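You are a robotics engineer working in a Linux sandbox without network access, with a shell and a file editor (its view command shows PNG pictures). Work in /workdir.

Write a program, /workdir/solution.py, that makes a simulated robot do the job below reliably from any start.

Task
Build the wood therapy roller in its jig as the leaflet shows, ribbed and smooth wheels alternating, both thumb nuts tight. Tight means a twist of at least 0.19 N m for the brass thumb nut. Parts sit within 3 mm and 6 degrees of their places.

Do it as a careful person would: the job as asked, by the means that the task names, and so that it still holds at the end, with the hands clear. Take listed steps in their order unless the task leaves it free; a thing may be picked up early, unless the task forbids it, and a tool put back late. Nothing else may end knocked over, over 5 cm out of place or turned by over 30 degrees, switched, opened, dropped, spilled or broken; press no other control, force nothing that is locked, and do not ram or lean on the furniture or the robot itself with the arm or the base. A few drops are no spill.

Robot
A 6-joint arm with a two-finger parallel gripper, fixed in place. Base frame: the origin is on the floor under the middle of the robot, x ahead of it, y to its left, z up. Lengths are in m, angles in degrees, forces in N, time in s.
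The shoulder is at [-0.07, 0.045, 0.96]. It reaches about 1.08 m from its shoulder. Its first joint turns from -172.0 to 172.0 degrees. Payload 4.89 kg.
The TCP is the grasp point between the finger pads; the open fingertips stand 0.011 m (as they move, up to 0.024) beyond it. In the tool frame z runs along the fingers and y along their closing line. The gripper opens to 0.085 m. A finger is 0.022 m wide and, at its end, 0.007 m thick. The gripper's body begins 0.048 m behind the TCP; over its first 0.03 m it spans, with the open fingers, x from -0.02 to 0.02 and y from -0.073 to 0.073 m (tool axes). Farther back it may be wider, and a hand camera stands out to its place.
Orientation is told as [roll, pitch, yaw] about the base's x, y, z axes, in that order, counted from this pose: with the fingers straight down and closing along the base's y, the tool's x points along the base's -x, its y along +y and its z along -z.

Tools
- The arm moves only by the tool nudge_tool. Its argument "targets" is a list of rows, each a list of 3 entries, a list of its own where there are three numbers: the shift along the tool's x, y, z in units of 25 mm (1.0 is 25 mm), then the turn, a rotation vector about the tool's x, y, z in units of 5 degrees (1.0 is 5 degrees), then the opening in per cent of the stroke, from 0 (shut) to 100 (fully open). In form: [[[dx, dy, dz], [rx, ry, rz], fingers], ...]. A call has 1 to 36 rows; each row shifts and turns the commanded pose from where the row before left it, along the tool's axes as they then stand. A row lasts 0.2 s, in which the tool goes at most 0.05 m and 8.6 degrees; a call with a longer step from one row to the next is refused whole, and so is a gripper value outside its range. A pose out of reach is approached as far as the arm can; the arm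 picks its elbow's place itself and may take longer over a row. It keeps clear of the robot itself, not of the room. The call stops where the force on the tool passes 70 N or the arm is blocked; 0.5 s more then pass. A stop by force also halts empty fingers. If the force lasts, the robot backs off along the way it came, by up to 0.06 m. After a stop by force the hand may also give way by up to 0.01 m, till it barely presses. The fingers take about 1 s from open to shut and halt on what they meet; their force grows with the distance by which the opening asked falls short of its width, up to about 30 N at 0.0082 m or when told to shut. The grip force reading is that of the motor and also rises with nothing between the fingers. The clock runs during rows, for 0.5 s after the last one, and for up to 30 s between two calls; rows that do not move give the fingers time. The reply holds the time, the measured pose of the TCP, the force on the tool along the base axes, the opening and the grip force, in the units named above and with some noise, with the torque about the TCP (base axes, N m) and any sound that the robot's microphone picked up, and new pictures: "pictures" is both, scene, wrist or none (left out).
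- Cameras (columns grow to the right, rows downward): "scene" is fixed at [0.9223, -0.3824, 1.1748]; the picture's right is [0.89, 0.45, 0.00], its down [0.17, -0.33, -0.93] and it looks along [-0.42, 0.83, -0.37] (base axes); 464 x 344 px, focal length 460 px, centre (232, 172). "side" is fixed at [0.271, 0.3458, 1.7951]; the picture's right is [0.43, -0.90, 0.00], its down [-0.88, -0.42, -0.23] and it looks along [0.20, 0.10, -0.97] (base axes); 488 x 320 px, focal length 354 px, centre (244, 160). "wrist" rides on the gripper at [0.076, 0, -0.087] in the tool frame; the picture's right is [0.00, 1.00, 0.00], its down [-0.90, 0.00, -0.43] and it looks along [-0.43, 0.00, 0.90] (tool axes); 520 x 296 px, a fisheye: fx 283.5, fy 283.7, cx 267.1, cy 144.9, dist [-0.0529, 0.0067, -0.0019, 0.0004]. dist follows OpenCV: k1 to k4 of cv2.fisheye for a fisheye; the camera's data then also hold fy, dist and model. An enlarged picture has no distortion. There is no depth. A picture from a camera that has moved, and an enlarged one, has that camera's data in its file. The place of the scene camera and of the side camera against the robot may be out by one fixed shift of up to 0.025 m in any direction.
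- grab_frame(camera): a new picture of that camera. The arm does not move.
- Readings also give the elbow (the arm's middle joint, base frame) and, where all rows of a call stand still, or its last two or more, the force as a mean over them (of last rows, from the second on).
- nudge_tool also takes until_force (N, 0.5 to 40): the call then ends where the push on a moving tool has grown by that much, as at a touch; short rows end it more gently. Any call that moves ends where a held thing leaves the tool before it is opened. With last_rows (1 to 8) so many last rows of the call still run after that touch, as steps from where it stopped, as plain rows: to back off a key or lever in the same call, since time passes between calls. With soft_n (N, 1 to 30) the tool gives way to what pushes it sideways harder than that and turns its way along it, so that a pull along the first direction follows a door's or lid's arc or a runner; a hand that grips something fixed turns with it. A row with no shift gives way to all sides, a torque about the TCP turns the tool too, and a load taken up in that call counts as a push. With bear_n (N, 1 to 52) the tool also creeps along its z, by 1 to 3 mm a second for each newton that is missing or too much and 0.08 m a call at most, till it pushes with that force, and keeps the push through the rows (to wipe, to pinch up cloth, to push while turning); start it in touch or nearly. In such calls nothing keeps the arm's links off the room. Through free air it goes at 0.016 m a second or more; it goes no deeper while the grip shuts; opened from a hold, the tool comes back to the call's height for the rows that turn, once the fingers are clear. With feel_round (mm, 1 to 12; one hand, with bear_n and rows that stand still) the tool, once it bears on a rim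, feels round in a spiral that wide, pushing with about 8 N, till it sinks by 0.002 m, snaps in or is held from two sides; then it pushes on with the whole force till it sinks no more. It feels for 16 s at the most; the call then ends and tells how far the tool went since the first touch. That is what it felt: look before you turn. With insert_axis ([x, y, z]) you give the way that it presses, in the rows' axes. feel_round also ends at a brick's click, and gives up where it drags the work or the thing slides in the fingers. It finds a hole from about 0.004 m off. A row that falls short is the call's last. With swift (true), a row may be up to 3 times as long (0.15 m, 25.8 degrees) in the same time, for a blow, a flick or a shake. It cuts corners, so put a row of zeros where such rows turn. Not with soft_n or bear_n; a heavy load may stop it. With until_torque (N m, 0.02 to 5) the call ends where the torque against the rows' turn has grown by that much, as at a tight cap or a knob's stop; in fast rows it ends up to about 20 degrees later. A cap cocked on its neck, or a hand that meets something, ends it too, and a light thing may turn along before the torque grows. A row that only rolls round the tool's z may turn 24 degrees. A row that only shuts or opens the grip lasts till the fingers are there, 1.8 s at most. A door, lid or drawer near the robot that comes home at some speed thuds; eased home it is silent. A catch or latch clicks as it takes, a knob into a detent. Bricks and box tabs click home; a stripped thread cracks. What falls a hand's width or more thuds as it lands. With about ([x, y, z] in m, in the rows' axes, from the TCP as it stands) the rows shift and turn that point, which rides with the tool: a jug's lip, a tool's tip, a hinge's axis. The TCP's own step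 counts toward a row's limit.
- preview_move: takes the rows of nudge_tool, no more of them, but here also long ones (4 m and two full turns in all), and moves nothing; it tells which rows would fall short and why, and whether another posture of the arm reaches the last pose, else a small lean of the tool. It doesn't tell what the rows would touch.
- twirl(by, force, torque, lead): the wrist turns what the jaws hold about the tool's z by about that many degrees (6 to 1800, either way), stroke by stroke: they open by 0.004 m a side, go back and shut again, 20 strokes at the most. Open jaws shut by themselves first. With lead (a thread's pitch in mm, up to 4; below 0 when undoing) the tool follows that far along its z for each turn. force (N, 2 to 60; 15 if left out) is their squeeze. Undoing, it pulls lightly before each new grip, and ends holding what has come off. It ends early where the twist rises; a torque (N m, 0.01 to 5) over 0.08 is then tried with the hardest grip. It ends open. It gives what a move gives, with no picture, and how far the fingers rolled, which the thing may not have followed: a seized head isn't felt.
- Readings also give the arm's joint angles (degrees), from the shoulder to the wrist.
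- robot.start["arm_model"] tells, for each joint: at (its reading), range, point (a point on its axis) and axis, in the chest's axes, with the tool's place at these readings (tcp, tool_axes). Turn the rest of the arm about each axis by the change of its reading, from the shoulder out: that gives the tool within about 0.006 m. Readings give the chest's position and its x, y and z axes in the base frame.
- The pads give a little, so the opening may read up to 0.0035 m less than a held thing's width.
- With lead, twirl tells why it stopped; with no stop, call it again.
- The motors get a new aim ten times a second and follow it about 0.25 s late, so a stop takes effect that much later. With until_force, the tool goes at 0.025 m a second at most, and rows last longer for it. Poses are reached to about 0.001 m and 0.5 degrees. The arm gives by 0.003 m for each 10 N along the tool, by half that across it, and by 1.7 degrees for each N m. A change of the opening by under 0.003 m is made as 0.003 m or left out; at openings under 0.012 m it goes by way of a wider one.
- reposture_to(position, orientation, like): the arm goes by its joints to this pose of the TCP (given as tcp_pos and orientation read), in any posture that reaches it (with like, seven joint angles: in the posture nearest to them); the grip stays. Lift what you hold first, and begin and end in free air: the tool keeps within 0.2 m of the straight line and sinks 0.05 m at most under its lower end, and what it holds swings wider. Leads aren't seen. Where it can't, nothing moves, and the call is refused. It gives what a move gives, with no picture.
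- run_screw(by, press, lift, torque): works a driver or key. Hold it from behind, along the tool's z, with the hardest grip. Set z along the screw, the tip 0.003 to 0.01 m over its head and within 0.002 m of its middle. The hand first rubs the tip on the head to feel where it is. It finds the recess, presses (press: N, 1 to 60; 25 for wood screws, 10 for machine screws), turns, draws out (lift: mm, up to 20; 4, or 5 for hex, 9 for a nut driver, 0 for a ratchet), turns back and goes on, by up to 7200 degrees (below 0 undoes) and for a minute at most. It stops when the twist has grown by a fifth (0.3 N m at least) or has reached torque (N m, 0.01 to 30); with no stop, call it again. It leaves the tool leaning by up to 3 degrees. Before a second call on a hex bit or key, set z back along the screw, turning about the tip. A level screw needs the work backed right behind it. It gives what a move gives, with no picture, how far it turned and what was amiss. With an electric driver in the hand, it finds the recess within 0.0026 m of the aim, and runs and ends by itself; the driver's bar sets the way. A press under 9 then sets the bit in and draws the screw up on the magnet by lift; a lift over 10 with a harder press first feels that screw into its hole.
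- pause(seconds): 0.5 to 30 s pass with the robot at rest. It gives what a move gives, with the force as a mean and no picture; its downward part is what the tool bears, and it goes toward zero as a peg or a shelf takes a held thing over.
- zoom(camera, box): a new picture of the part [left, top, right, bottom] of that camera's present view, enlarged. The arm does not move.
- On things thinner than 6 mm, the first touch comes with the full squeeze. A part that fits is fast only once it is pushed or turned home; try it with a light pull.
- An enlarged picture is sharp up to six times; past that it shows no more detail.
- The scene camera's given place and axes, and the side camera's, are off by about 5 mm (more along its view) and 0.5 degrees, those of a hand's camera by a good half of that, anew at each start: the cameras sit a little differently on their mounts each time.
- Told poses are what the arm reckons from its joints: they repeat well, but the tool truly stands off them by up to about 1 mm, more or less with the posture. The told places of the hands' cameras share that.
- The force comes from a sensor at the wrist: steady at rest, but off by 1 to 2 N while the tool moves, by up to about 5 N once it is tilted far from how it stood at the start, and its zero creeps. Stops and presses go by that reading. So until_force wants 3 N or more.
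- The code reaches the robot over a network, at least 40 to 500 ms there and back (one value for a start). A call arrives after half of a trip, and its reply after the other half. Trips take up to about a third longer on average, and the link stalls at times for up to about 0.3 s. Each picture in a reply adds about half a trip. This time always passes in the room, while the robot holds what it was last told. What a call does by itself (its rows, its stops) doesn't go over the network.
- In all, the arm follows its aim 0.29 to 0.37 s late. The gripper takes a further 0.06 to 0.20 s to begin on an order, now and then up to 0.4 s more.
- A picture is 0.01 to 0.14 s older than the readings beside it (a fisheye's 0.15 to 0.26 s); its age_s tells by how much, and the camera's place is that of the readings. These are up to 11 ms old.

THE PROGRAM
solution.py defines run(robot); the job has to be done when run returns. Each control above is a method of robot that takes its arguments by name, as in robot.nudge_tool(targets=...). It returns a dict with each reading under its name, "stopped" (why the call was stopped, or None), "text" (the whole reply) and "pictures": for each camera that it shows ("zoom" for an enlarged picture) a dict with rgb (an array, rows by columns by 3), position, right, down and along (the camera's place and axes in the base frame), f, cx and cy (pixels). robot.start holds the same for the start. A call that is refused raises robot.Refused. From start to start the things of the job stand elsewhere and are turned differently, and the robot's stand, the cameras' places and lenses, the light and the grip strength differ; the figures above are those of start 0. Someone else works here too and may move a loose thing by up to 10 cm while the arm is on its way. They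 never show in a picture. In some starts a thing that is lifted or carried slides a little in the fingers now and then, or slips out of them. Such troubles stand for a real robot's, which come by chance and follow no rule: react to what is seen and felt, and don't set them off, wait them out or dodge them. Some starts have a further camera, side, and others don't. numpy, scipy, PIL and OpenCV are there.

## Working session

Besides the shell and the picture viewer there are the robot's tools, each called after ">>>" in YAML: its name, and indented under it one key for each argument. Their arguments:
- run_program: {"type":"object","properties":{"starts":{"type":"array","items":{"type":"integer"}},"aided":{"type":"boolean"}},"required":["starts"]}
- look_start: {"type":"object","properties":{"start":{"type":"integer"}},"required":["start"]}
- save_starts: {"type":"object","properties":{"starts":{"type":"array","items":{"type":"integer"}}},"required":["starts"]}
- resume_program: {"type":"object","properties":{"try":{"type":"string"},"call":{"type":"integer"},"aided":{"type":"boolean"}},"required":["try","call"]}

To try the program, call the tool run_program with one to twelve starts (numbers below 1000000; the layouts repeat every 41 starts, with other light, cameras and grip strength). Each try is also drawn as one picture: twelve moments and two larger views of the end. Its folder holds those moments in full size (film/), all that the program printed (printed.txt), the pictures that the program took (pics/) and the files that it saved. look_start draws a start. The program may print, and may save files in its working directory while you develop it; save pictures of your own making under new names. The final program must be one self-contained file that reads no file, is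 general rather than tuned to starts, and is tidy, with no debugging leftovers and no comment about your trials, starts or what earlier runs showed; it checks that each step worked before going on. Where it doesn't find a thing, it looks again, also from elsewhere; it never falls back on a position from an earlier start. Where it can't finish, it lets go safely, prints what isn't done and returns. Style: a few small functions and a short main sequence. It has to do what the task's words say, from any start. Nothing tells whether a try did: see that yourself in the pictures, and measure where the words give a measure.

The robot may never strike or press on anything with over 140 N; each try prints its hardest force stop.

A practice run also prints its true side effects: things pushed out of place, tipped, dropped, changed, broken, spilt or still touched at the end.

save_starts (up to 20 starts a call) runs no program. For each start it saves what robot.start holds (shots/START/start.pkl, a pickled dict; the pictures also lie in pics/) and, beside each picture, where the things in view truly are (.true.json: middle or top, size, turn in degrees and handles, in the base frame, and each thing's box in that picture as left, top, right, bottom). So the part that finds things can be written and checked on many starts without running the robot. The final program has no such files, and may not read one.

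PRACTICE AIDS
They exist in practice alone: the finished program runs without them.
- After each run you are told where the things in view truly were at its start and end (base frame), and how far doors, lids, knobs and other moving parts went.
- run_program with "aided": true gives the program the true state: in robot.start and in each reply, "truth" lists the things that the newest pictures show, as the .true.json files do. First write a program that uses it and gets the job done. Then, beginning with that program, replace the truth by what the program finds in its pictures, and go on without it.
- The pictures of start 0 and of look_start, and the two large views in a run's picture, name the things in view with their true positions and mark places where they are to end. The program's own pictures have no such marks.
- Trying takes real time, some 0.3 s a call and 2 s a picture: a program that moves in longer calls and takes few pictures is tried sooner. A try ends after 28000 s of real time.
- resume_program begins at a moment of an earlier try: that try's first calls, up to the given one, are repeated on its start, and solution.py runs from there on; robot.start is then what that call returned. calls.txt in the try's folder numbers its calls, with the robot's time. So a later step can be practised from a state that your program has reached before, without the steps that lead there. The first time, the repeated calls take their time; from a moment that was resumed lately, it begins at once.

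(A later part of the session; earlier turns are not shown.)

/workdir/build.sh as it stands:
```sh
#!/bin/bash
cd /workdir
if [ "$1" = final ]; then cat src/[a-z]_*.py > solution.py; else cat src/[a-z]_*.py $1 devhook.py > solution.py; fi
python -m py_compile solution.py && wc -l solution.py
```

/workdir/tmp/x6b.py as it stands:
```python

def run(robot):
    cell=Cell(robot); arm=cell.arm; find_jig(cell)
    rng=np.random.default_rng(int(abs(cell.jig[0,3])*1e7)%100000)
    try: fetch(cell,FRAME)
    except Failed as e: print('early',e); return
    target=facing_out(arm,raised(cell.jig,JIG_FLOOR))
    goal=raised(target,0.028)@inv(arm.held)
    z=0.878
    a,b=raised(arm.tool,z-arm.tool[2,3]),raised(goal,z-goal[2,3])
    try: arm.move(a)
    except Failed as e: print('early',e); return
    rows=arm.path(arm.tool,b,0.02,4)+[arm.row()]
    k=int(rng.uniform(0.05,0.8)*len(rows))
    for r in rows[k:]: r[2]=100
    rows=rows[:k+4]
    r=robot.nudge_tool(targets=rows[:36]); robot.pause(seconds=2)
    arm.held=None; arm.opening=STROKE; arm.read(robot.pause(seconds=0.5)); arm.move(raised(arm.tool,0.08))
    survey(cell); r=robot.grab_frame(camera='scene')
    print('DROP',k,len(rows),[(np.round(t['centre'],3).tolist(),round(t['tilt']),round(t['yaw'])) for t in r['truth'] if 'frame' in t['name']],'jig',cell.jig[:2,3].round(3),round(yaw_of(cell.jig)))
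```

>>> run_program:
  starts: [0,1,2,3,4,5,6,7,8,9,10,11]
  aided: true

```text
start 0: the program ran to its end; ended at 74 s after 38 calls; force stops 0; side effects: none; picture: runs/019_start0/film.png
truly, at the start (base frame, m): roller jig middle [0.635, 0.461, 0.751], turned 172.0 degrees; roller frame middle [0.747, 0.26, 0.805], turned 42.0 degrees; side bar middle [0.791, 0.212, 0.751], turned 42.0 degrees; ribbed pale wheel middle [0.37, 0.624, 0.754], turned -45.0 degrees; smooth dark wheel middle [0.265, 0.624, 0.754], turned -45.0 degrees; ribbed pale wheel middle [0.422, 0.781, 0.754], turned -45.0 degrees; smooth dark wheel middle [0.422, 0.677, 0.754], turned -45.0 degrees; ribbed pale wheel middle [0.37, 0.52, 0.754], turned -45.0 degrees; smooth dark wheel middle [0.536, 0.81, 0.75], turned 72.0 degrees; ribbed pale wheel middle [0.317, 0.572, 0.754], turned -45.0 degrees; smooth dark wheel middle [0.37, 0.729, 0.754], turned -45.0 degrees; ribbed pale wheel middle [0.474, 0.624, 0.754], turned -45.0 degrees; smooth dark wheel middle [0.306, 0.685, 0.754], turned 31.0 degrees; ribbed pale wheel middle [0.474, 0.729, 0.754], turned -45.0 degrees; smooth dark wheel middle [0.422, 0.572, 0.754], turned -45.0 degrees; brass thumb nut middle [0.798, 0.143, 0.751], turned -48.0 degrees
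truly, at the end (base frame, m): roller jig middle [0.635, 0.461, 0.751], turned 172.0 degrees; roller frame middle [0.745, 0.272, 0.805], turned 49.0 degrees; side bar middle [0.791, 0.212, 0.751], turned 42.0 degrees; ribbed pale wheel middle [0.37, 0.624, 0.754], turned -45.0 degrees; smooth dark wheel middle [0.265, 0.624, 0.754], turned -45.0 degrees; ribbed pale wheel middle [0.422, 0.781, 0.754], turned -45.0 degrees; smooth dark wheel middle [0.422, 0.677, 0.754], turned -45.0 degrees; ribbed pale wheel middle [0.37, 0.52, 0.754], turned -45.0 degrees; smooth dark wheel middle [0.536, 0.81, 0.75], turned 72.0 degrees; ribbed pale wheel middle [0.317, 0.572, 0.754], turned -45.0 degrees; smooth dark wheel middle [0.37, 0.729, 0.754], turned -45.0 degrees; ribbed pale wheel middle [0.474, 0.624, 0.754], turned -45.0 degrees; smooth dark wheel middle [0.306, 0.685, 0.754], turned 31.0 degrees; ribbed pale wheel middle [0.474, 0.729, 0.754], turned -45.0 degrees; smooth dark wheel middle [0.422, 0.572, 0.754], turned -45.0 degrees; brass thumb nut middle [0.798, 0.143, 0.751], turned -48.0 degrees
DROP 1 5 [([0.745, 0.272, 0.805], 0, 49)] jig [0.64 0.46] 172

start 1: the program ran to its end; ended at 66 s after 38 calls; force stops 0; side effects: none; picture: runs/019_start1/film.png
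truly, at the start (base frame, m): roller jig middle [0.709, 0.357, 0.751], turned -48.0 degrees; roller frame middle [0.885, 0.199, 0.805], turned 37.0 degrees; side bar middle [0.924, 0.147, 0.751], turned 37.0 degrees; ribbed pale wheel middle [0.511, 0.554, 0.754], turned -45.0 degrees; smooth dark wheel middle [0.407, 0.554, 0.754], turned -45.0 degrees; ribbed pale wheel middle [0.564, 0.711, 0.754], turned -45.0 degrees; smooth dark wheel middle [0.658, 0.607, 0.754], turned 149.0 degrees; ribbed pale wheel middle [0.511, 0.449, 0.754], turned -45.0 degrees; smooth dark wheel middle [0.687, 0.726, 0.75], turned 102.0 degrees; ribbed pale wheel middle [0.459, 0.501, 0.754], turned -45.0 degrees; smooth dark wheel middle [0.533, 0.625, 0.754], turned 53.0 degrees; ribbed pale wheel middle [0.616, 0.554, 0.754], turned -45.0 degrees; smooth dark wheel middle [0.448, 0.605, 0.754], turned -157.0 degrees; ribbed pale wheel middle [0.616, 0.658, 0.754], turned -45.0 degrees; smooth dark wheel middle [0.575, 0.496, 0.754], turned 93.0 degrees; brass thumb nut middle [0.926, 0.079, 0.751], turned -53.0 degrees
truly, at the end (base frame, m): roller jig middle [0.709, 0.357, 0.751], turned -48.0 degrees; roller frame middle [0.919, 0.175, 0.772], turned 46.0 degrees; side bar middle [0.924, 0.147, 0.751], turned 37.0 degrees; ribbed pale wheel middle [0.511, 0.554, 0.754], turned -45.0 degrees; smooth dark wheel middle [0.407, 0.554, 0.754], turned -45.0 degrees; ribbed pale wheel middle [0.564, 0.711, 0.754], turned -45.0 degrees; smooth dark wheel middle [0.658, 0.607, 0.754], turned 149.0 degrees; ribbed pale wheel middle [0.511, 0.449, 0.754], turned -45.0 degrees; smooth dark wheel middle [0.687, 0.726, 0.75], turned 102.0 degrees; ribbed pale wheel middle [0.459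, 0.501, 0.754], turned -45.0 degrees; smooth dark wheel middle [0.533, 0.625, 0.754], turned 53.0 degrees; ribbed pale wheel middle [0.616, 0.554, 0.754], turned -45.0 degrees; smooth dark wheel middle [0.448, 0.605, 0.754], turned -157.0 degrees; ribbed pale wheel middle [0.616, 0.658, 0.754], turned -45.0 degrees; smooth dark wheel middle [0.575, 0.496, 0.754], turned 93.0 degrees; brass thumb nut middle [0.926, 0.079, 0.751], turned -53.0 degrees
DROP 2 6 [([0.919, 0.175, 0.772], 79, 46)] jig [0.71 0.36] 131

start 2: the program ran to its end; ended at 70 s after 38 calls; force stops 0; side effects: none; picture: runs/019_start2/film.png
truly, at the start (base frame, m): roller jig middle [0.636, 0.417, 0.751], turned -53.0 degrees; roller frame middle [0.803, 0.234, 0.805], turned 43.0 degrees; side bar middle [0.847, 0.186, 0.751], turned 43.0 degrees; ribbed pale wheel middle [0.394, 0.584, 0.754], turned -43.0 degrees; smooth dark wheel middle [0.278, 0.584, 0.754], turned 166.0 degrees; ribbed pale wheel middle [0.442, 0.742, 0.754], turned -43.0 degrees; smooth dark wheel middle [0.525, 0.609, 0.754], turned 36.0 degrees; ribbed pale wheel middle [0.398, 0.479, 0.754], turned -43.0 degrees; smooth dark wheel middle [0.502, 0.701, 0.754], turned -99.0 degrees; ribbed pale wheel middle [0.34, 0.513, 0.754], turned 136.0 degrees; smooth dark wheel middle [0.391, 0.688, 0.754], turned -43.0 degrees; ribbed pale wheel middle [0.573, 0.764, 0.75], turned -29.0 degrees; smooth dark wheel middle [0.34, 0.634, 0.754], turned -43.0 degrees; ribbed pale wheel middle [0.633, 0.615, 0.75], turned -147.0 degrees; smooth dark wheel middle [0.448, 0.533, 0.754], turned -43.0 degrees; brass thumb nut middle [0.855, 0.118, 0.751], turned -47.0 degrees
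truly, at the end (base frame, m): roller jig middle [0.636, 0.417, 0.751], turned -53.0 degrees; roller frame middle [0.802, 0.249, 0.807], turned 46.0 degrees; side bar middle [0.847, 0.186, 0.751], turned 43.0 degrees; ribbed pale wheel middle [0.394, 0.584, 0.754], turned -43.0 degrees; smooth dark wheel middle [0.278, 0.584, 0.754], turned 166.0 degrees; ribbed pale wheel middle [0.442, 0.742, 0.754], turned -43.0 degrees; smooth dark wheel middle [0.525, 0.609, 0.754], turned 36.0 degrees; ribbed pale wheel middle [0.398, 0.479, 0.754], turned -43.0 degrees; smooth dark wheel middle [0.502, 0.701, 0.754], turned -99.0 degrees; ribbed pale wheel middle [0.34, 0.513, 0.754], turned 136.0 degrees; smooth dark wheel middle [0.391, 0.688, 0.754], turned -43.0 degrees; ribbed pale wheel middle [0.573, 0.764, 0.75], turned -29.0 degrees; smooth dark wheel middle [0.34, 0.634, 0.754], turned -43.0 degrees; ribbed pale wheel middle [0.633, 0.615, 0.75], turned -147.0 degrees; smooth dark wheel middle [0.448, 0.533, 0.754], turned -43.0 degrees; brass thumb nut middle [0.855, 0.118, 0.751], turned -47.0 degrees
DROP 2 6 [([0.802, 0.249, 0.807], 14, 46)] jig [0.64 0.42] 127

start 3: the program ran to its end; ended at 64 s after 40 calls; force stops 0; side effects: none; picture: runs/019_start3/film.png
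truly, at the start (base frame, m): roller jig middle [0.685, 0.466, 0.751], turned 70.0 degrees; roller frame middle [0.878, 0.279, 0.805], turned 53.0 degrees; side bar middle [0.929, 0.24, 0.751], turned 53.0 degrees; ribbed pale wheel middle [0.543, 0.662, 0.754], turned -9.0 degrees; smooth dark wheel middle [0.407, 0.624, 0.754], turned -45.0 degrees; ribbed pale wheel middle [0.57, 0.767, 0.754], turned -51.0 degrees; smooth dark wheel middle [0.7, 0.779, 0.75], turned -112.0 degrees; ribbed pale wheel middle [0.511, 0.52, 0.754], turned -45.0 degrees; smooth dark wheel middle [0.668, 0.677, 0.754], turned -45.0 degrees; ribbed pale wheel middle [0.459, 0.572, 0.754], turned -45.0 degrees; smooth dark wheel middle [0.511, 0.729, 0.754], turned -45.0 degrees; ribbed pale wheel middle [0.616, 0.624, 0.754], turned -45.0 degrees; smooth dark wheel middle [0.459, 0.677, 0.754], turned -45.0 degrees; ribbed pale wheel middle [0.616, 0.729, 0.754], turned -45.0 degrees; smooth dark wheel middle [0.564, 0.572, 0.754], turned -45.0 degrees; brass thumb nut middle [0.949, 0.174, 0.751], turned -37.0 degrees
truly, at the end (base frame, m): roller jig middle [0.685, 0.466, 0.751], turned 70.0 degrees; roller frame middle [0.809, 0.36, 0.801], turned 57.0 degrees; side bar middle [0.929, 0.24, 0.751], turned 53.0 degrees; ribbed pale wheel middle [0.543, 0.662, 0.754], turned -9.0 degrees; smooth dark wheel middle [0.407, 0.624, 0.754], turned -45.0 degrees; ribbed pale wheel middle [0.57, 0.767, 0.754], turned -51.0 degrees; smooth dark wheel middle [0.7, 0.779, 0.75], turned -112.0 degrees; ribbed pale wheel middle [0.511, 0.52, 0.754], turned -45.0 degrees; smooth dark wheel middle [0.668, 0.677, 0.754], turned -45.0 degrees; ribbed pale wheel middle [0.459, 0.572, 0.754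], turned -45.0 degrees; smooth dark wheel middle [0.511, 0.729, 0.754], turned -45.0 degrees; ribbed pale wheel middle [0.616, 0.624, 0.754], turned -45.0 degrees; smooth dark wheel middle [0.459, 0.677, 0.754], turned -45.0 degrees; ribbed pale wheel middle [0.616, 0.729, 0.754], turned -45.0 degrees; smooth dark wheel middle [0.564, 0.572, 0.754], turned -45.0 degrees; brass thumb nut middle [0.949, 0.174, 0.751], turned -37.0 degrees
DROP 3 7 [([0.809, 0.36, 0.801], 0, 57)] jig [0.69 0.47] 70

start 4: the program ran to its end; ended at 82 s after 38 calls; force stops 0; side effects: none; picture: runs/019_start4/film.png
truly, at the start (base frame, m): roller jig middle [0.59, 0.382, 0.751], turned 22.0 degrees; roller frame middle [0.782, 0.225, 0.805], turned 38.0 degrees; side bar middle [0.822, 0.174, 0.751], turned 38.0 degrees; ribbed pale wheel middle [0.37, 0.554, 0.754], turned -45.0 degrees; smooth dark wheel middle [0.265, 0.554, 0.754], turned -45.0 degrees; ribbed pale wheel middle [0.422, 0.711, 0.754], turned -45.0 degrees; smooth dark wheel middle [0.422, 0.606, 0.754], turned -45.0 degrees; ribbed pale wheel middle [0.37, 0.449, 0.754], turned -45.0 degrees; smooth dark wheel middle [0.473, 0.644, 0.754], turned -96.0 degrees; ribbed pale wheel middle [0.317, 0.501, 0.754], turned -45.0 degrees; smooth dark wheel middle [0.37, 0.658, 0.754], turned -45.0 degrees; ribbed pale wheel middle [0.474, 0.554, 0.754], turned -45.0 degrees; smooth dark wheel middle [0.327, 0.598, 0.754], turned 143.0 degrees; ribbed pale wheel middle [0.55, 0.724, 0.75], turned 144.0 degrees; smooth dark wheel middle [0.422, 0.501, 0.754], turned -45.0 degrees; brass thumb nut middle [0.825, 0.105, 0.751], turned -52.0 degrees
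truly, at the end (base frame, m): roller jig middle [0.59, 0.382, 0.751], turned 22.0 degrees; roller frame middle [0.679, 0.3, 0.818], turned 132.0 degrees; side bar middle [0.822, 0.174, 0.751], turned 38.0 degrees; ribbed pale wheel middle [0.37, 0.554, 0.754], turned -45.0 degrees; smooth dark wheel middle [0.265, 0.554, 0.754], turned -45.0 degrees; ribbed pale wheel middle [0.422, 0.711, 0.754], turned -45.0 degrees; smooth dark wheel middle [0.422, 0.606, 0.754], turned -45.0 degrees; ribbed pale wheel middle [0.37, 0.449, 0.754], turned -45.0 degrees; smooth dark wheel middle [0.473, 0.644, 0.754], turned -96.0 degrees; ribbed pale wheel middle [0.317, 0.501, 0.754], turned -45.0 degrees; smooth dark wheel middle [0.37, 0.658, 0.754], turned -45.0 degrees; ribbed pale wheel middle [0.474, 0.554, 0.754], turned -45.0 degrees; smooth dark wheel middle [0.327, 0.598, 0.754], turned 143.0 degrees; ribbed pale wheel middle [0.55, 0.724, 0.75], turned 144.0 degrees; smooth dark wheel middle [0.422, 0.501, 0.754], turned -45.0 degrees; brass thumb nut middle [0.825, 0.105, 0.751], turned -52.0 degrees
DROP 12 16 [([0.679, 0.3, 0.818], 4, 132)] jig [0.59 0.38] 22

start 5: the program ran to its end; ended at 79 s after 38 calls; force stops 0; side effects: none; picture: runs/019_start5/film.png
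truly, at the start (base frame, m): roller jig middle [0.603, 0.465, 0.751], turned -170.0 degrees; roller frame middle [0.809, 0.327, 0.805], turned 44.0 degrees; side bar middle [0.854, 0.28, 0.751], turned 44.0 degrees; ribbed pale wheel middle [0.405, 0.66, 0.754], turned -45.0 degrees; smooth dark wheel middle [0.301, 0.66, 0.754], turned -45.0 degrees; ribbed pale wheel middle [0.457, 0.817, 0.754], turned -45.0 degrees; smooth dark wheel middle [0.457, 0.712, 0.754], turned -45.0 degrees; ribbed pale wheel middle [0.386, 0.552, 0.754], turned -117.0 degrees; smooth dark wheel middle [0.572, 0.722, 0.754], turned -105.0 degrees; ribbed pale wheel middle [0.353, 0.607, 0.754], turned -45.0 degrees; smooth dark wheel middle [0.405, 0.764, 0.754], turned -45.0 degrees; ribbed pale wheel middle [0.51, 0.66, 0.754], turned -45.0 degrees; smooth dark wheel middle [0.353, 0.712, 0.754], turned -45.0 degrees; ribbed pale wheel middle [0.51, 0.764, 0.754], turned -45.0 degrees; smooth dark wheel middle [0.457, 0.607, 0.754], turned -45.0 degrees; brass thumb nut middle [0.864, 0.212, 0.751], turned -46.0 degrees
truly, at the end (base frame, m): roller jig middle [0.603, 0.465, 0.751], turned -170.0 degrees; roller frame middle [0.723, 0.384, 0.818], turned 112.0 degrees; side bar middle [0.854, 0.28, 0.751], turned 44.0 degrees; ribbed pale wheel middle [0.405, 0.66, 0.754], turned -45.0 degrees; smooth dark wheel middle [0.301, 0.66, 0.754], turned -45.0 degrees; ribbed pale wheel middle [0.457, 0.817, 0.754], turned -45.0 degrees; smooth dark wheel middle [0.457, 0.712, 0.754], turned -45.0 degrees; ribbed pale wheel middle [0.386, 0.552, 0.754], turned -117.0 degrees; smooth dark wheel middle [0.572, 0.722, 0.754], turned -105.0 degrees; ribbed pale wheel middle [0.353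, 0.607, 0.754], turned -45.0 degrees; smooth dark wheel middle [0.405, 0.764, 0.754], turned -45.0 degrees; ribbed pale wheel middle [0.51, 0.66, 0.754], turned -45.0 degrees; smooth dark wheel middle [0.353, 0.712, 0.754], turned -45.0 degrees; ribbed pale wheel middle [0.51, 0.764, 0.754], turned -45.0 degrees; smooth dark wheel middle [0.457, 0.607, 0.754], turned -45.0 degrees; brass thumb nut middle [0.864, 0.212, 0.751], turned -46.0 degrees
DROP 9 13 [([0.723, 0.384, 0.818], 6, 112)] jig [0.6  0.47] 10

start 6: the program ran to its end; ended at 68 s after 38 calls; force stops 0; side effects: none; picture: runs/019_start6/film.png
truly, at the start (base frame, m): roller jig middle [0.552, 0.489, 0.751], turned -43.0 degrees; roller frame middle [0.741, 0.316, 0.805], turned 30.0 degrees; side bar middle [0.774, 0.26, 0.751], turned 30.0 degrees; ribbed pale wheel middle [0.344, 0.649, 0.754], turned 86.0 degrees; smooth dark wheel middle [0.233, 0.651, 0.754], turned -43.0 degrees; ribbed pale wheel middle [0.385, 0.812, 0.754], turned -43.0 degrees; smooth dark wheel middle [0.416, 0.729, 0.754], turned 136.0 degrees; ribbed pale wheel middle [0.349, 0.538, 0.754], turned 36.0 degrees; smooth dark wheel middle [0.493, 0.711, 0.754], turned -43.0 degrees; ribbed pale wheel middle [0.287, 0.6, 0.754], turned -43.0 degrees; smooth dark wheel middle [0.33, 0.782, 0.754], turned -24.0 degrees; ribbed pale wheel middle [0.442, 0.657, 0.754], turned -43.0 degrees; smooth dark wheel middle [0.283, 0.705, 0.754], turned -43.0 degrees; ribbed pale wheel middle [0.519, 0.81, 0.75], turned -54.0 degrees; smooth dark wheel middle [0.391, 0.603, 0.754], turned -43.0 degrees; brass thumb nut middle [0.767, 0.191, 0.751], turned -60.0 degrees
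truly, at the end (base frame, m): roller jig middle [0.552, 0.489, 0.751], turned -43.0 degrees; roller frame middle [0.706, 0.353, 0.814], turned 64.0 degrees; side bar middle [0.774, 0.26, 0.751], turned 30.0 degrees; ribbed pale wheel middle [0.344, 0.649, 0.754], turned 86.0 degrees; smooth dark wheel middle [0.233, 0.651, 0.754], turned -43.0 degrees; ribbed pale wheel middle [0.385, 0.812, 0.754], turned -43.0 degrees; smooth dark wheel middle [0.416, 0.729, 0.754], turned 136.0 degrees; ribbed pale wheel middle [0.349, 0.538, 0.754], turned 36.0 degrees; smooth dark wheel middle [0.493, 0.711, 0.754], turned -43.0 degrees; ribbed pale wheel middle [0.287, 0.6, 0.754], turned -43.0 degrees; smooth dark wheel middle [0.33, 0.782, 0.754], turned -24.0 degrees; ribbed pale wheel middle [0.442, 0.657, 0.754], turned -43.0 degrees; smooth dark wheel middle [0.283, 0.705, 0.754], turned -43.0 degrees; ribbed pale wheel middle [0.519, 0.81, 0.75], turned -54.0 degrees; smooth dark wheel middle [0.391, 0.603, 0.754], turned -43.0 degrees; brass thumb nut middle [0.767, 0.191, 0.751], turned -60.0 degrees
DROP 4 8 [([0.706, 0.353, 0.814], 8, 64)] jig [0.55 0.49] 137

start 7: the program ran to its end; ended at 70 s after 38 calls; force stops 0; side effects: none; picture: runs/019_start7/film.png
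truly, at the start (base frame, m): roller jig middle [0.703, 0.354, 0.751], turned -124.0 degrees; roller frame middle [0.851, 0.216, 0.805], turned 50.0 degrees; side bar middle [0.901, 0.174, 0.751], turned 50.0 degrees; ribbed pale wheel middle [0.454, 0.561, 0.754], turned 134.0 degrees; smooth dark wheel middle [0.336, 0.554, 0.754], turned -45.0 degrees; ribbed pale wheel middle [0.493, 0.711, 0.754], turned -45.0 degrees; smooth dark wheel middle [0.543, 0.656, 0.754], turned 87.0 degrees; ribbed pale wheel middle [0.441, 0.449, 0.754], turned -45.0 degrees; smooth dark wheel middle [0.665, 0.574, 0.75], turned 21.0 degrees; ribbed pale wheel middle [0.388, 0.501, 0.754], turned -45.0 degrees; smooth dark wheel middle [0.441, 0.658, 0.754], turned -45.0 degrees; ribbed pale wheel middle [0.568, 0.582, 0.754], turned -54.0 degrees; smooth dark wheel middle [0.388, 0.606, 0.754], turned -45.0 degrees; ribbed pale wheel middle [0.594, 0.715, 0.75], turned -66.0 degrees; smooth dark wheel middle [0.493, 0.501, 0.754], turned -45.0 degrees; brass thumb nut middle [0.918, 0.108, 0.751], turned -40.0 degrees
truly, at the end (base frame, m): roller jig middle [0.703, 0.354, 0.751], turned -124.0 degrees; roller frame middle [0.772, 0.305, 0.801], turned 55.0 degrees; side bar middle [0.901, 0.174, 0.751], turned 50.0 degrees; ribbed pale wheel middle [0.454, 0.561, 0.754], turned 134.0 degrees; smooth dark wheel middle [0.336, 0.554, 0.754], turned -45.0 degrees; ribbed pale wheel middle [0.493, 0.711, 0.754], turned -45.0 degrees; smooth dark wheel middle [0.543, 0.656, 0.754], turned 87.0 degrees; ribbed pale wheel middle [0.441, 0.449, 0.754], turned -45.0 degrees; smooth dark wheel middle [0.665, 0.574, 0.75], turned 21.0 degrees; ribbed pale wheel middle [0.388,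 0.501, 0.754], turned -45.0 degrees; smooth dark wheel middle [0.441, 0.658, 0.754], turned -45.0 degrees; ribbed pale wheel middle [0.568, 0.582, 0.754], turned -54.0 degrees; smooth dark wheel middle [0.388, 0.606, 0.754], turned -45.0 degrees; ribbed pale wheel middle [0.594, 0.715, 0.75], turned -66.0 degrees; smooth dark wheel middle [0.493, 0.501, 0.754], turned -45.0 degrees; brass thumb nut middle [0.918, 0.108, 0.751], turned -40.0 degrees
DROP 4 8 [([0.772, 0.305, 0.801], 0, 55)] jig [0.7  0.35] 56

start 8: the program ran to its end; ended at 69 s after 38 calls; force stops 0; side effects: none; picture: runs/019_start8/film.png
truly, at the start (base frame, m): roller jig middle [0.534, 0.451, 0.751], turned -140.0 degrees; roller frame middle [0.772, 0.294, 0.805], turned 25.0 degrees; side bar middle [0.799, 0.235, 0.751], turned 25.0 degrees; ribbed pale wheel middle [0.37, 0.625, 0.754], turned -45.0 degrees; smooth dark wheel middle [0.255, 0.629, 0.754], turned 39.0 degrees; ribbed pale wheel middle [0.422, 0.782, 0.754], turned -45.0 degrees; smooth dark wheel middle [0.46, 0.716, 0.754], turned 162.0 degrees; ribbed pale wheel middle [0.37, 0.52, 0.754], turned -45.0 degrees; smooth dark wheel middle [0.527, 0.677, 0.754], turned -45.0 degrees; ribbed pale wheel middle [0.317, 0.572, 0.754], turned -45.0 degrees; smooth dark wheel middle [0.37, 0.729, 0.754], turned -45.0 degrees; ribbed pale wheel middle [0.551, 0.603, 0.75], turned 135.0 degrees; smooth dark wheel middle [0.317, 0.677, 0.754], turned -45.0 degrees; ribbed pale wheel middle [0.543, 0.791, 0.75], turned -140.0 degrees; smooth dark wheel middle [0.422, 0.572, 0.754], turned -45.0 degrees; brass thumb nut middle [0.787, 0.167, 0.751], turned -65.0 degrees
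truly, at the end (base frame, m): roller jig middle [0.534, 0.451, 0.751], turned -140.0 degrees; roller frame middle [0.652, 0.373, 0.817], turned 123.0 degrees; side bar middle [0.799, 0.235, 0.751], turned 25.0 degrees; ribbed pale wheel middle [0.37, 0.625, 0.754], turned -45.0 degrees; smooth dark wheel middle [0.255, 0.629, 0.754], turned 39.0 degrees; ribbed pale wheel middle [0.422, 0.782, 0.754], turned -45.0 degrees; smooth dark wheel middle [0.46, 0.716, 0.754], turned 162.0 degrees; ribbed pale wheel middle [0.37, 0.52, 0.754], turned -45.0 degrees; smooth dark wheel middle [0.527, 0.677, 0.754], turned -45.0 degrees; ribbed pale wheel middle [0.317, 0.572, 0.754], turned -45.0 degrees; smooth dark wheel middle [0.37, 0.729, 0.754], turned -45.0 degrees; ribbed pale wheel middle [0.551, 0.603, 0.75], turned 135.0 degrees; smooth dark wheel middle [0.317, 0.677, 0.754], turned -45.0 degrees; ribbed pale wheel middle [0.543, 0.791, 0.75], turned -140.0 degrees; smooth dark wheel middle [0.422, 0.572, 0.754], turned -45.0 degrees; brass thumb nut middle [0.787, 0.167, 0.751], turned -65.0 degrees
DROP 14 18 [([0.652, 0.373, 0.817], 4, 123)] jig [0.53 0.45] 40

start 9: the program ran to its end; ended at 45 s after 24 calls; force stops 0; side effects: none; picture: runs/019_start9/film.png
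truly, at the start (base frame, m): roller jig middle [0.61, 0.506, 0.751], turned 14.0 degrees; roller frame middle [0.747, 0.307, 0.805], turned 44.0 degrees; side bar middle [0.792, 0.26, 0.751], turned 44.0 degrees; ribbed pale wheel middle [0.405, 0.66, 0.754], turned -45.0 degrees; smooth dark wheel middle [0.301, 0.66, 0.754], turned -45.0 degrees; ribbed pale wheel middle [0.457, 0.817, 0.754], turned -45.0 degrees; smooth dark wheel middle [0.457, 0.712, 0.754], turned -45.0 degrees; ribbed pale wheel middle [0.405, 0.555, 0.754], turned -45.0 degrees; smooth dark wheel middle [0.562, 0.712, 0.754], turned -45.0 degrees; ribbed pale wheel middle [0.353, 0.607, 0.754], turned -45.0 degrees; smooth dark wheel middle [0.405, 0.764, 0.754], turned -45.0 degrees; ribbed pale wheel middle [0.51, 0.66, 0.754], turned -45.0 degrees; smooth dark wheel middle [0.353, 0.712, 0.754], turned -45.0 degrees; ribbed pale wheel middle [0.51, 0.764, 0.754], turned -45.0 degrees; smooth dark wheel middle [0.457, 0.607, 0.754], turned -45.0 degrees; brass thumb nut middle [0.802, 0.192, 0.751], turned -46.0 degrees
truly, at the end (base frame, m): roller jig middle [0.61, 0.506, 0.751], turned 14.0 degrees; roller frame middle [0.747, 0.307, 0.805], turned 44.0 degrees; side bar middle [0.792, 0.26, 0.751], turned 44.0 degrees; ribbed pale wheel middle [0.405, 0.66, 0.754], turned -45.0 degrees; smooth dark wheel middle [0.301, 0.66, 0.754], turned -45.0 degrees; ribbed pale wheel middle [0.457, 0.817, 0.754], turned -45.0 degrees; smooth dark wheel middle [0.457, 0.712, 0.754], turned -45.0 degrees; ribbed pale wheel middle [0.405, 0.555, 0.754], turned -45.0 degrees; smooth dark wheel middle [0.562, 0.712, 0.754], turned -45.0 degrees; ribbed pale wheel middle [0.353, 0.607, 0.754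], turned -45.0 degrees; smooth dark wheel middle [0.405, 0.764, 0.754], turned -45.0 degrees; ribbed pale wheel middle [0.51, 0.66, 0.754], turned -45.0 degrees; smooth dark wheel middle [0.353, 0.712, 0.754], turned -45.0 degrees; ribbed pale wheel middle [0.51, 0.764, 0.754], turned -45.0 degrees; smooth dark wheel middle [0.457, 0.607, 0.754], turned -45.0 degrees; brass thumb nut middle [0.802, 0.192, 0.751], turned -46.0 degrees
early it slipped out of the fingers

start 10: the program ran to its end; ended at 68 s after 41 calls; force stops 0; side effects: none; picture: runs/019_start10/film.png
truly, at the start (base frame, m): roller jig middle [0.737, 0.468, 0.751], turned -124.0 degrees; roller frame middle [0.894, 0.318, 0.805], turned 15.0 degrees; side bar middle [0.911, 0.255, 0.751], turned 15.0 degrees; ribbed pale wheel middle [0.51, 0.626, 0.754], turned -46.0 degrees; smooth dark wheel middle [0.385, 0.634, 0.754], turned 43.0 degrees; ribbed pale wheel middle [0.564, 0.783, 0.754], turned -46.0 degrees; smooth dark wheel middle [0.563, 0.678, 0.754], turned -46.0 degrees; ribbed pale wheel middle [0.51, 0.522, 0.754], turned -46.0 degrees; smooth dark wheel middle [0.667, 0.77, 0.75], turned 126.0 degrees; ribbed pale wheel middle [0.458, 0.574, 0.754], turned -46.0 degrees; smooth dark wheel middle [0.511, 0.731, 0.754], turned -46.0 degrees; ribbed pale wheel middle [0.633, 0.62, 0.754], turned 22.0 degrees; smooth dark wheel middle [0.469, 0.68, 0.754], turned -31.0 degrees; ribbed pale wheel middle [0.616, 0.73, 0.754], turned -46.0 degrees; smooth dark wheel middle [0.562, 0.574, 0.754], turned -46.0 degrees; brass thumb nut middle [0.888, 0.19, 0.751], turned -75.0 degrees
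truly, at the end (base frame, m): roller jig middle [0.737, 0.468, 0.751], turned -124.0 degrees; roller frame middle [0.891, 0.324, 0.805], turned 10.0 degrees; side bar middle [0.911, 0.255, 0.751], turned 15.0 degrees; ribbed pale wheel middle [0.51, 0.626, 0.754], turned -46.0 degrees; smooth dark wheel middle [0.385, 0.634, 0.754], turned 43.0 degrees; ribbed pale wheel middle [0.564, 0.783, 0.754], turned -46.0 degrees; smooth dark wheel middle [0.563, 0.678, 0.754], turned -46.0 degrees; ribbed pale wheel middle [0.51, 0.522, 0.754], turned -46.0 degrees; smooth dark wheel middle [0.667, 0.77, 0.75], turned 126.0 degrees; ribbed pale wheel middle [0.458, 0.574, 0.754], turned -46.0 degrees; smooth dark wheel middle [0.511, 0.731, 0.754], turned -46.0 degrees; ribbed pale wheel middle [0.633, 0.62, 0.754], turned 22.0 degrees; smooth dark wheel middle [0.469, 0.68, 0.754], turned -31.0 degrees; ribbed pale wheel middle [0.616, 0.73, 0.754], turned -46.0 degrees; smooth dark wheel middle [0.562, 0.574, 0.754], turned -46.0 degrees; brass thumb nut middle [0.888, 0.19, 0.751], turned -75.0 degrees
DROP 1 5 [([0.891, 0.324, 0.805], 0, 10)] jig [0.74 0.47] 55

start 11: the program ran to its end; ended at 66 s after 38 calls; force stops 0; side effects: none; picture: runs/019_start11/film.png
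truly, at the start (base frame, m): roller jig middle [0.616, 0.469, 0.751], turned -132.0 degrees; roller frame middle [0.745, 0.315, 0.805], turned 51.0 degrees; side bar middle [0.796, 0.274, 0.751], turned 51.0 degrees; ribbed pale wheel middle [0.417, 0.673, 0.754], turned -152.0 degrees; smooth dark wheel middle [0.304, 0.663, 0.754], turned -45.0 degrees; ribbed pale wheel middle [0.461, 0.82, 0.754], turned -45.0 degrees; smooth dark wheel middle [0.479, 0.718, 0.754], turned -139.0 degrees; ribbed pale wheel middle [0.409, 0.559, 0.754], turned -45.0 degrees; smooth dark wheel middle [0.566, 0.716, 0.754], turned -45.0 degrees; ribbed pale wheel middle [0.345, 0.598, 0.754], turned 137.0 degrees; smooth dark wheel middle [0.409, 0.768, 0.754], turned -45.0 degrees; ribbed pale wheel middle [0.513, 0.663, 0.754], turned -45.0 degrees; smooth dark wheel middle [0.356, 0.715, 0.754], turned -45.0 degrees; ribbed pale wheel middle [0.513, 0.768, 0.754], turned -45.0 degrees; smooth dark wheel middle [0.461, 0.611, 0.754], turned -45.0 degrees; brass thumb nut middle [0.814, 0.208, 0.751], turned -39.0 degrees
truly, at the end (base frame, m): roller jig middle [0.616, 0.469, 0.751], turned -132.0 degrees; roller frame middle [0.747, 0.319, 0.805], turned 51.0 degrees; side bar middle [0.796, 0.274, 0.751], turned 51.0 degrees; ribbed pale wheel middle [0.417, 0.673, 0.754], turned -152.0 degrees; smooth dark wheel middle [0.304, 0.663, 0.754], turned -45.0 degrees; ribbed pale wheel middle [0.461, 0.82, 0.754], turned -45.0 degrees; smooth dark wheel middle [0.479, 0.718, 0.754], turned -139.0 degrees; ribbed pale wheel middle [0.409, 0.559, 0.754], turned -45.0 degrees; smooth dark wheel middle [0.566, 0.716, 0.754], turned -45.0 degrees; ribbed pale wheel middle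 [0.345, 0.598, 0.754], turned 137.0 degrees; smooth dark wheel middle [0.409, 0.768, 0.754], turned -45.0 degrees; ribbed pale wheel middle [0.513, 0.663, 0.754], turned -45.0 degrees; smooth dark wheel middle [0.356, 0.715, 0.754], turned -45.0 degrees; ribbed pale wheel middle [0.513, 0.768, 0.754], turned -45.0 degrees; smooth dark wheel middle [0.461, 0.611, 0.754], turned -45.0 degrees; brass thumb nut middle [0.814, 0.208, 0.751], turned -39.0 degrees
DROP 0 4 [([0.747, 0.319, 0.805], 0, 51)] jig [0.62 0.47] 48
```

```bash
cd /workdir && ./build.sh tmp/x6b.py
```

```text
1090 solution.py
```

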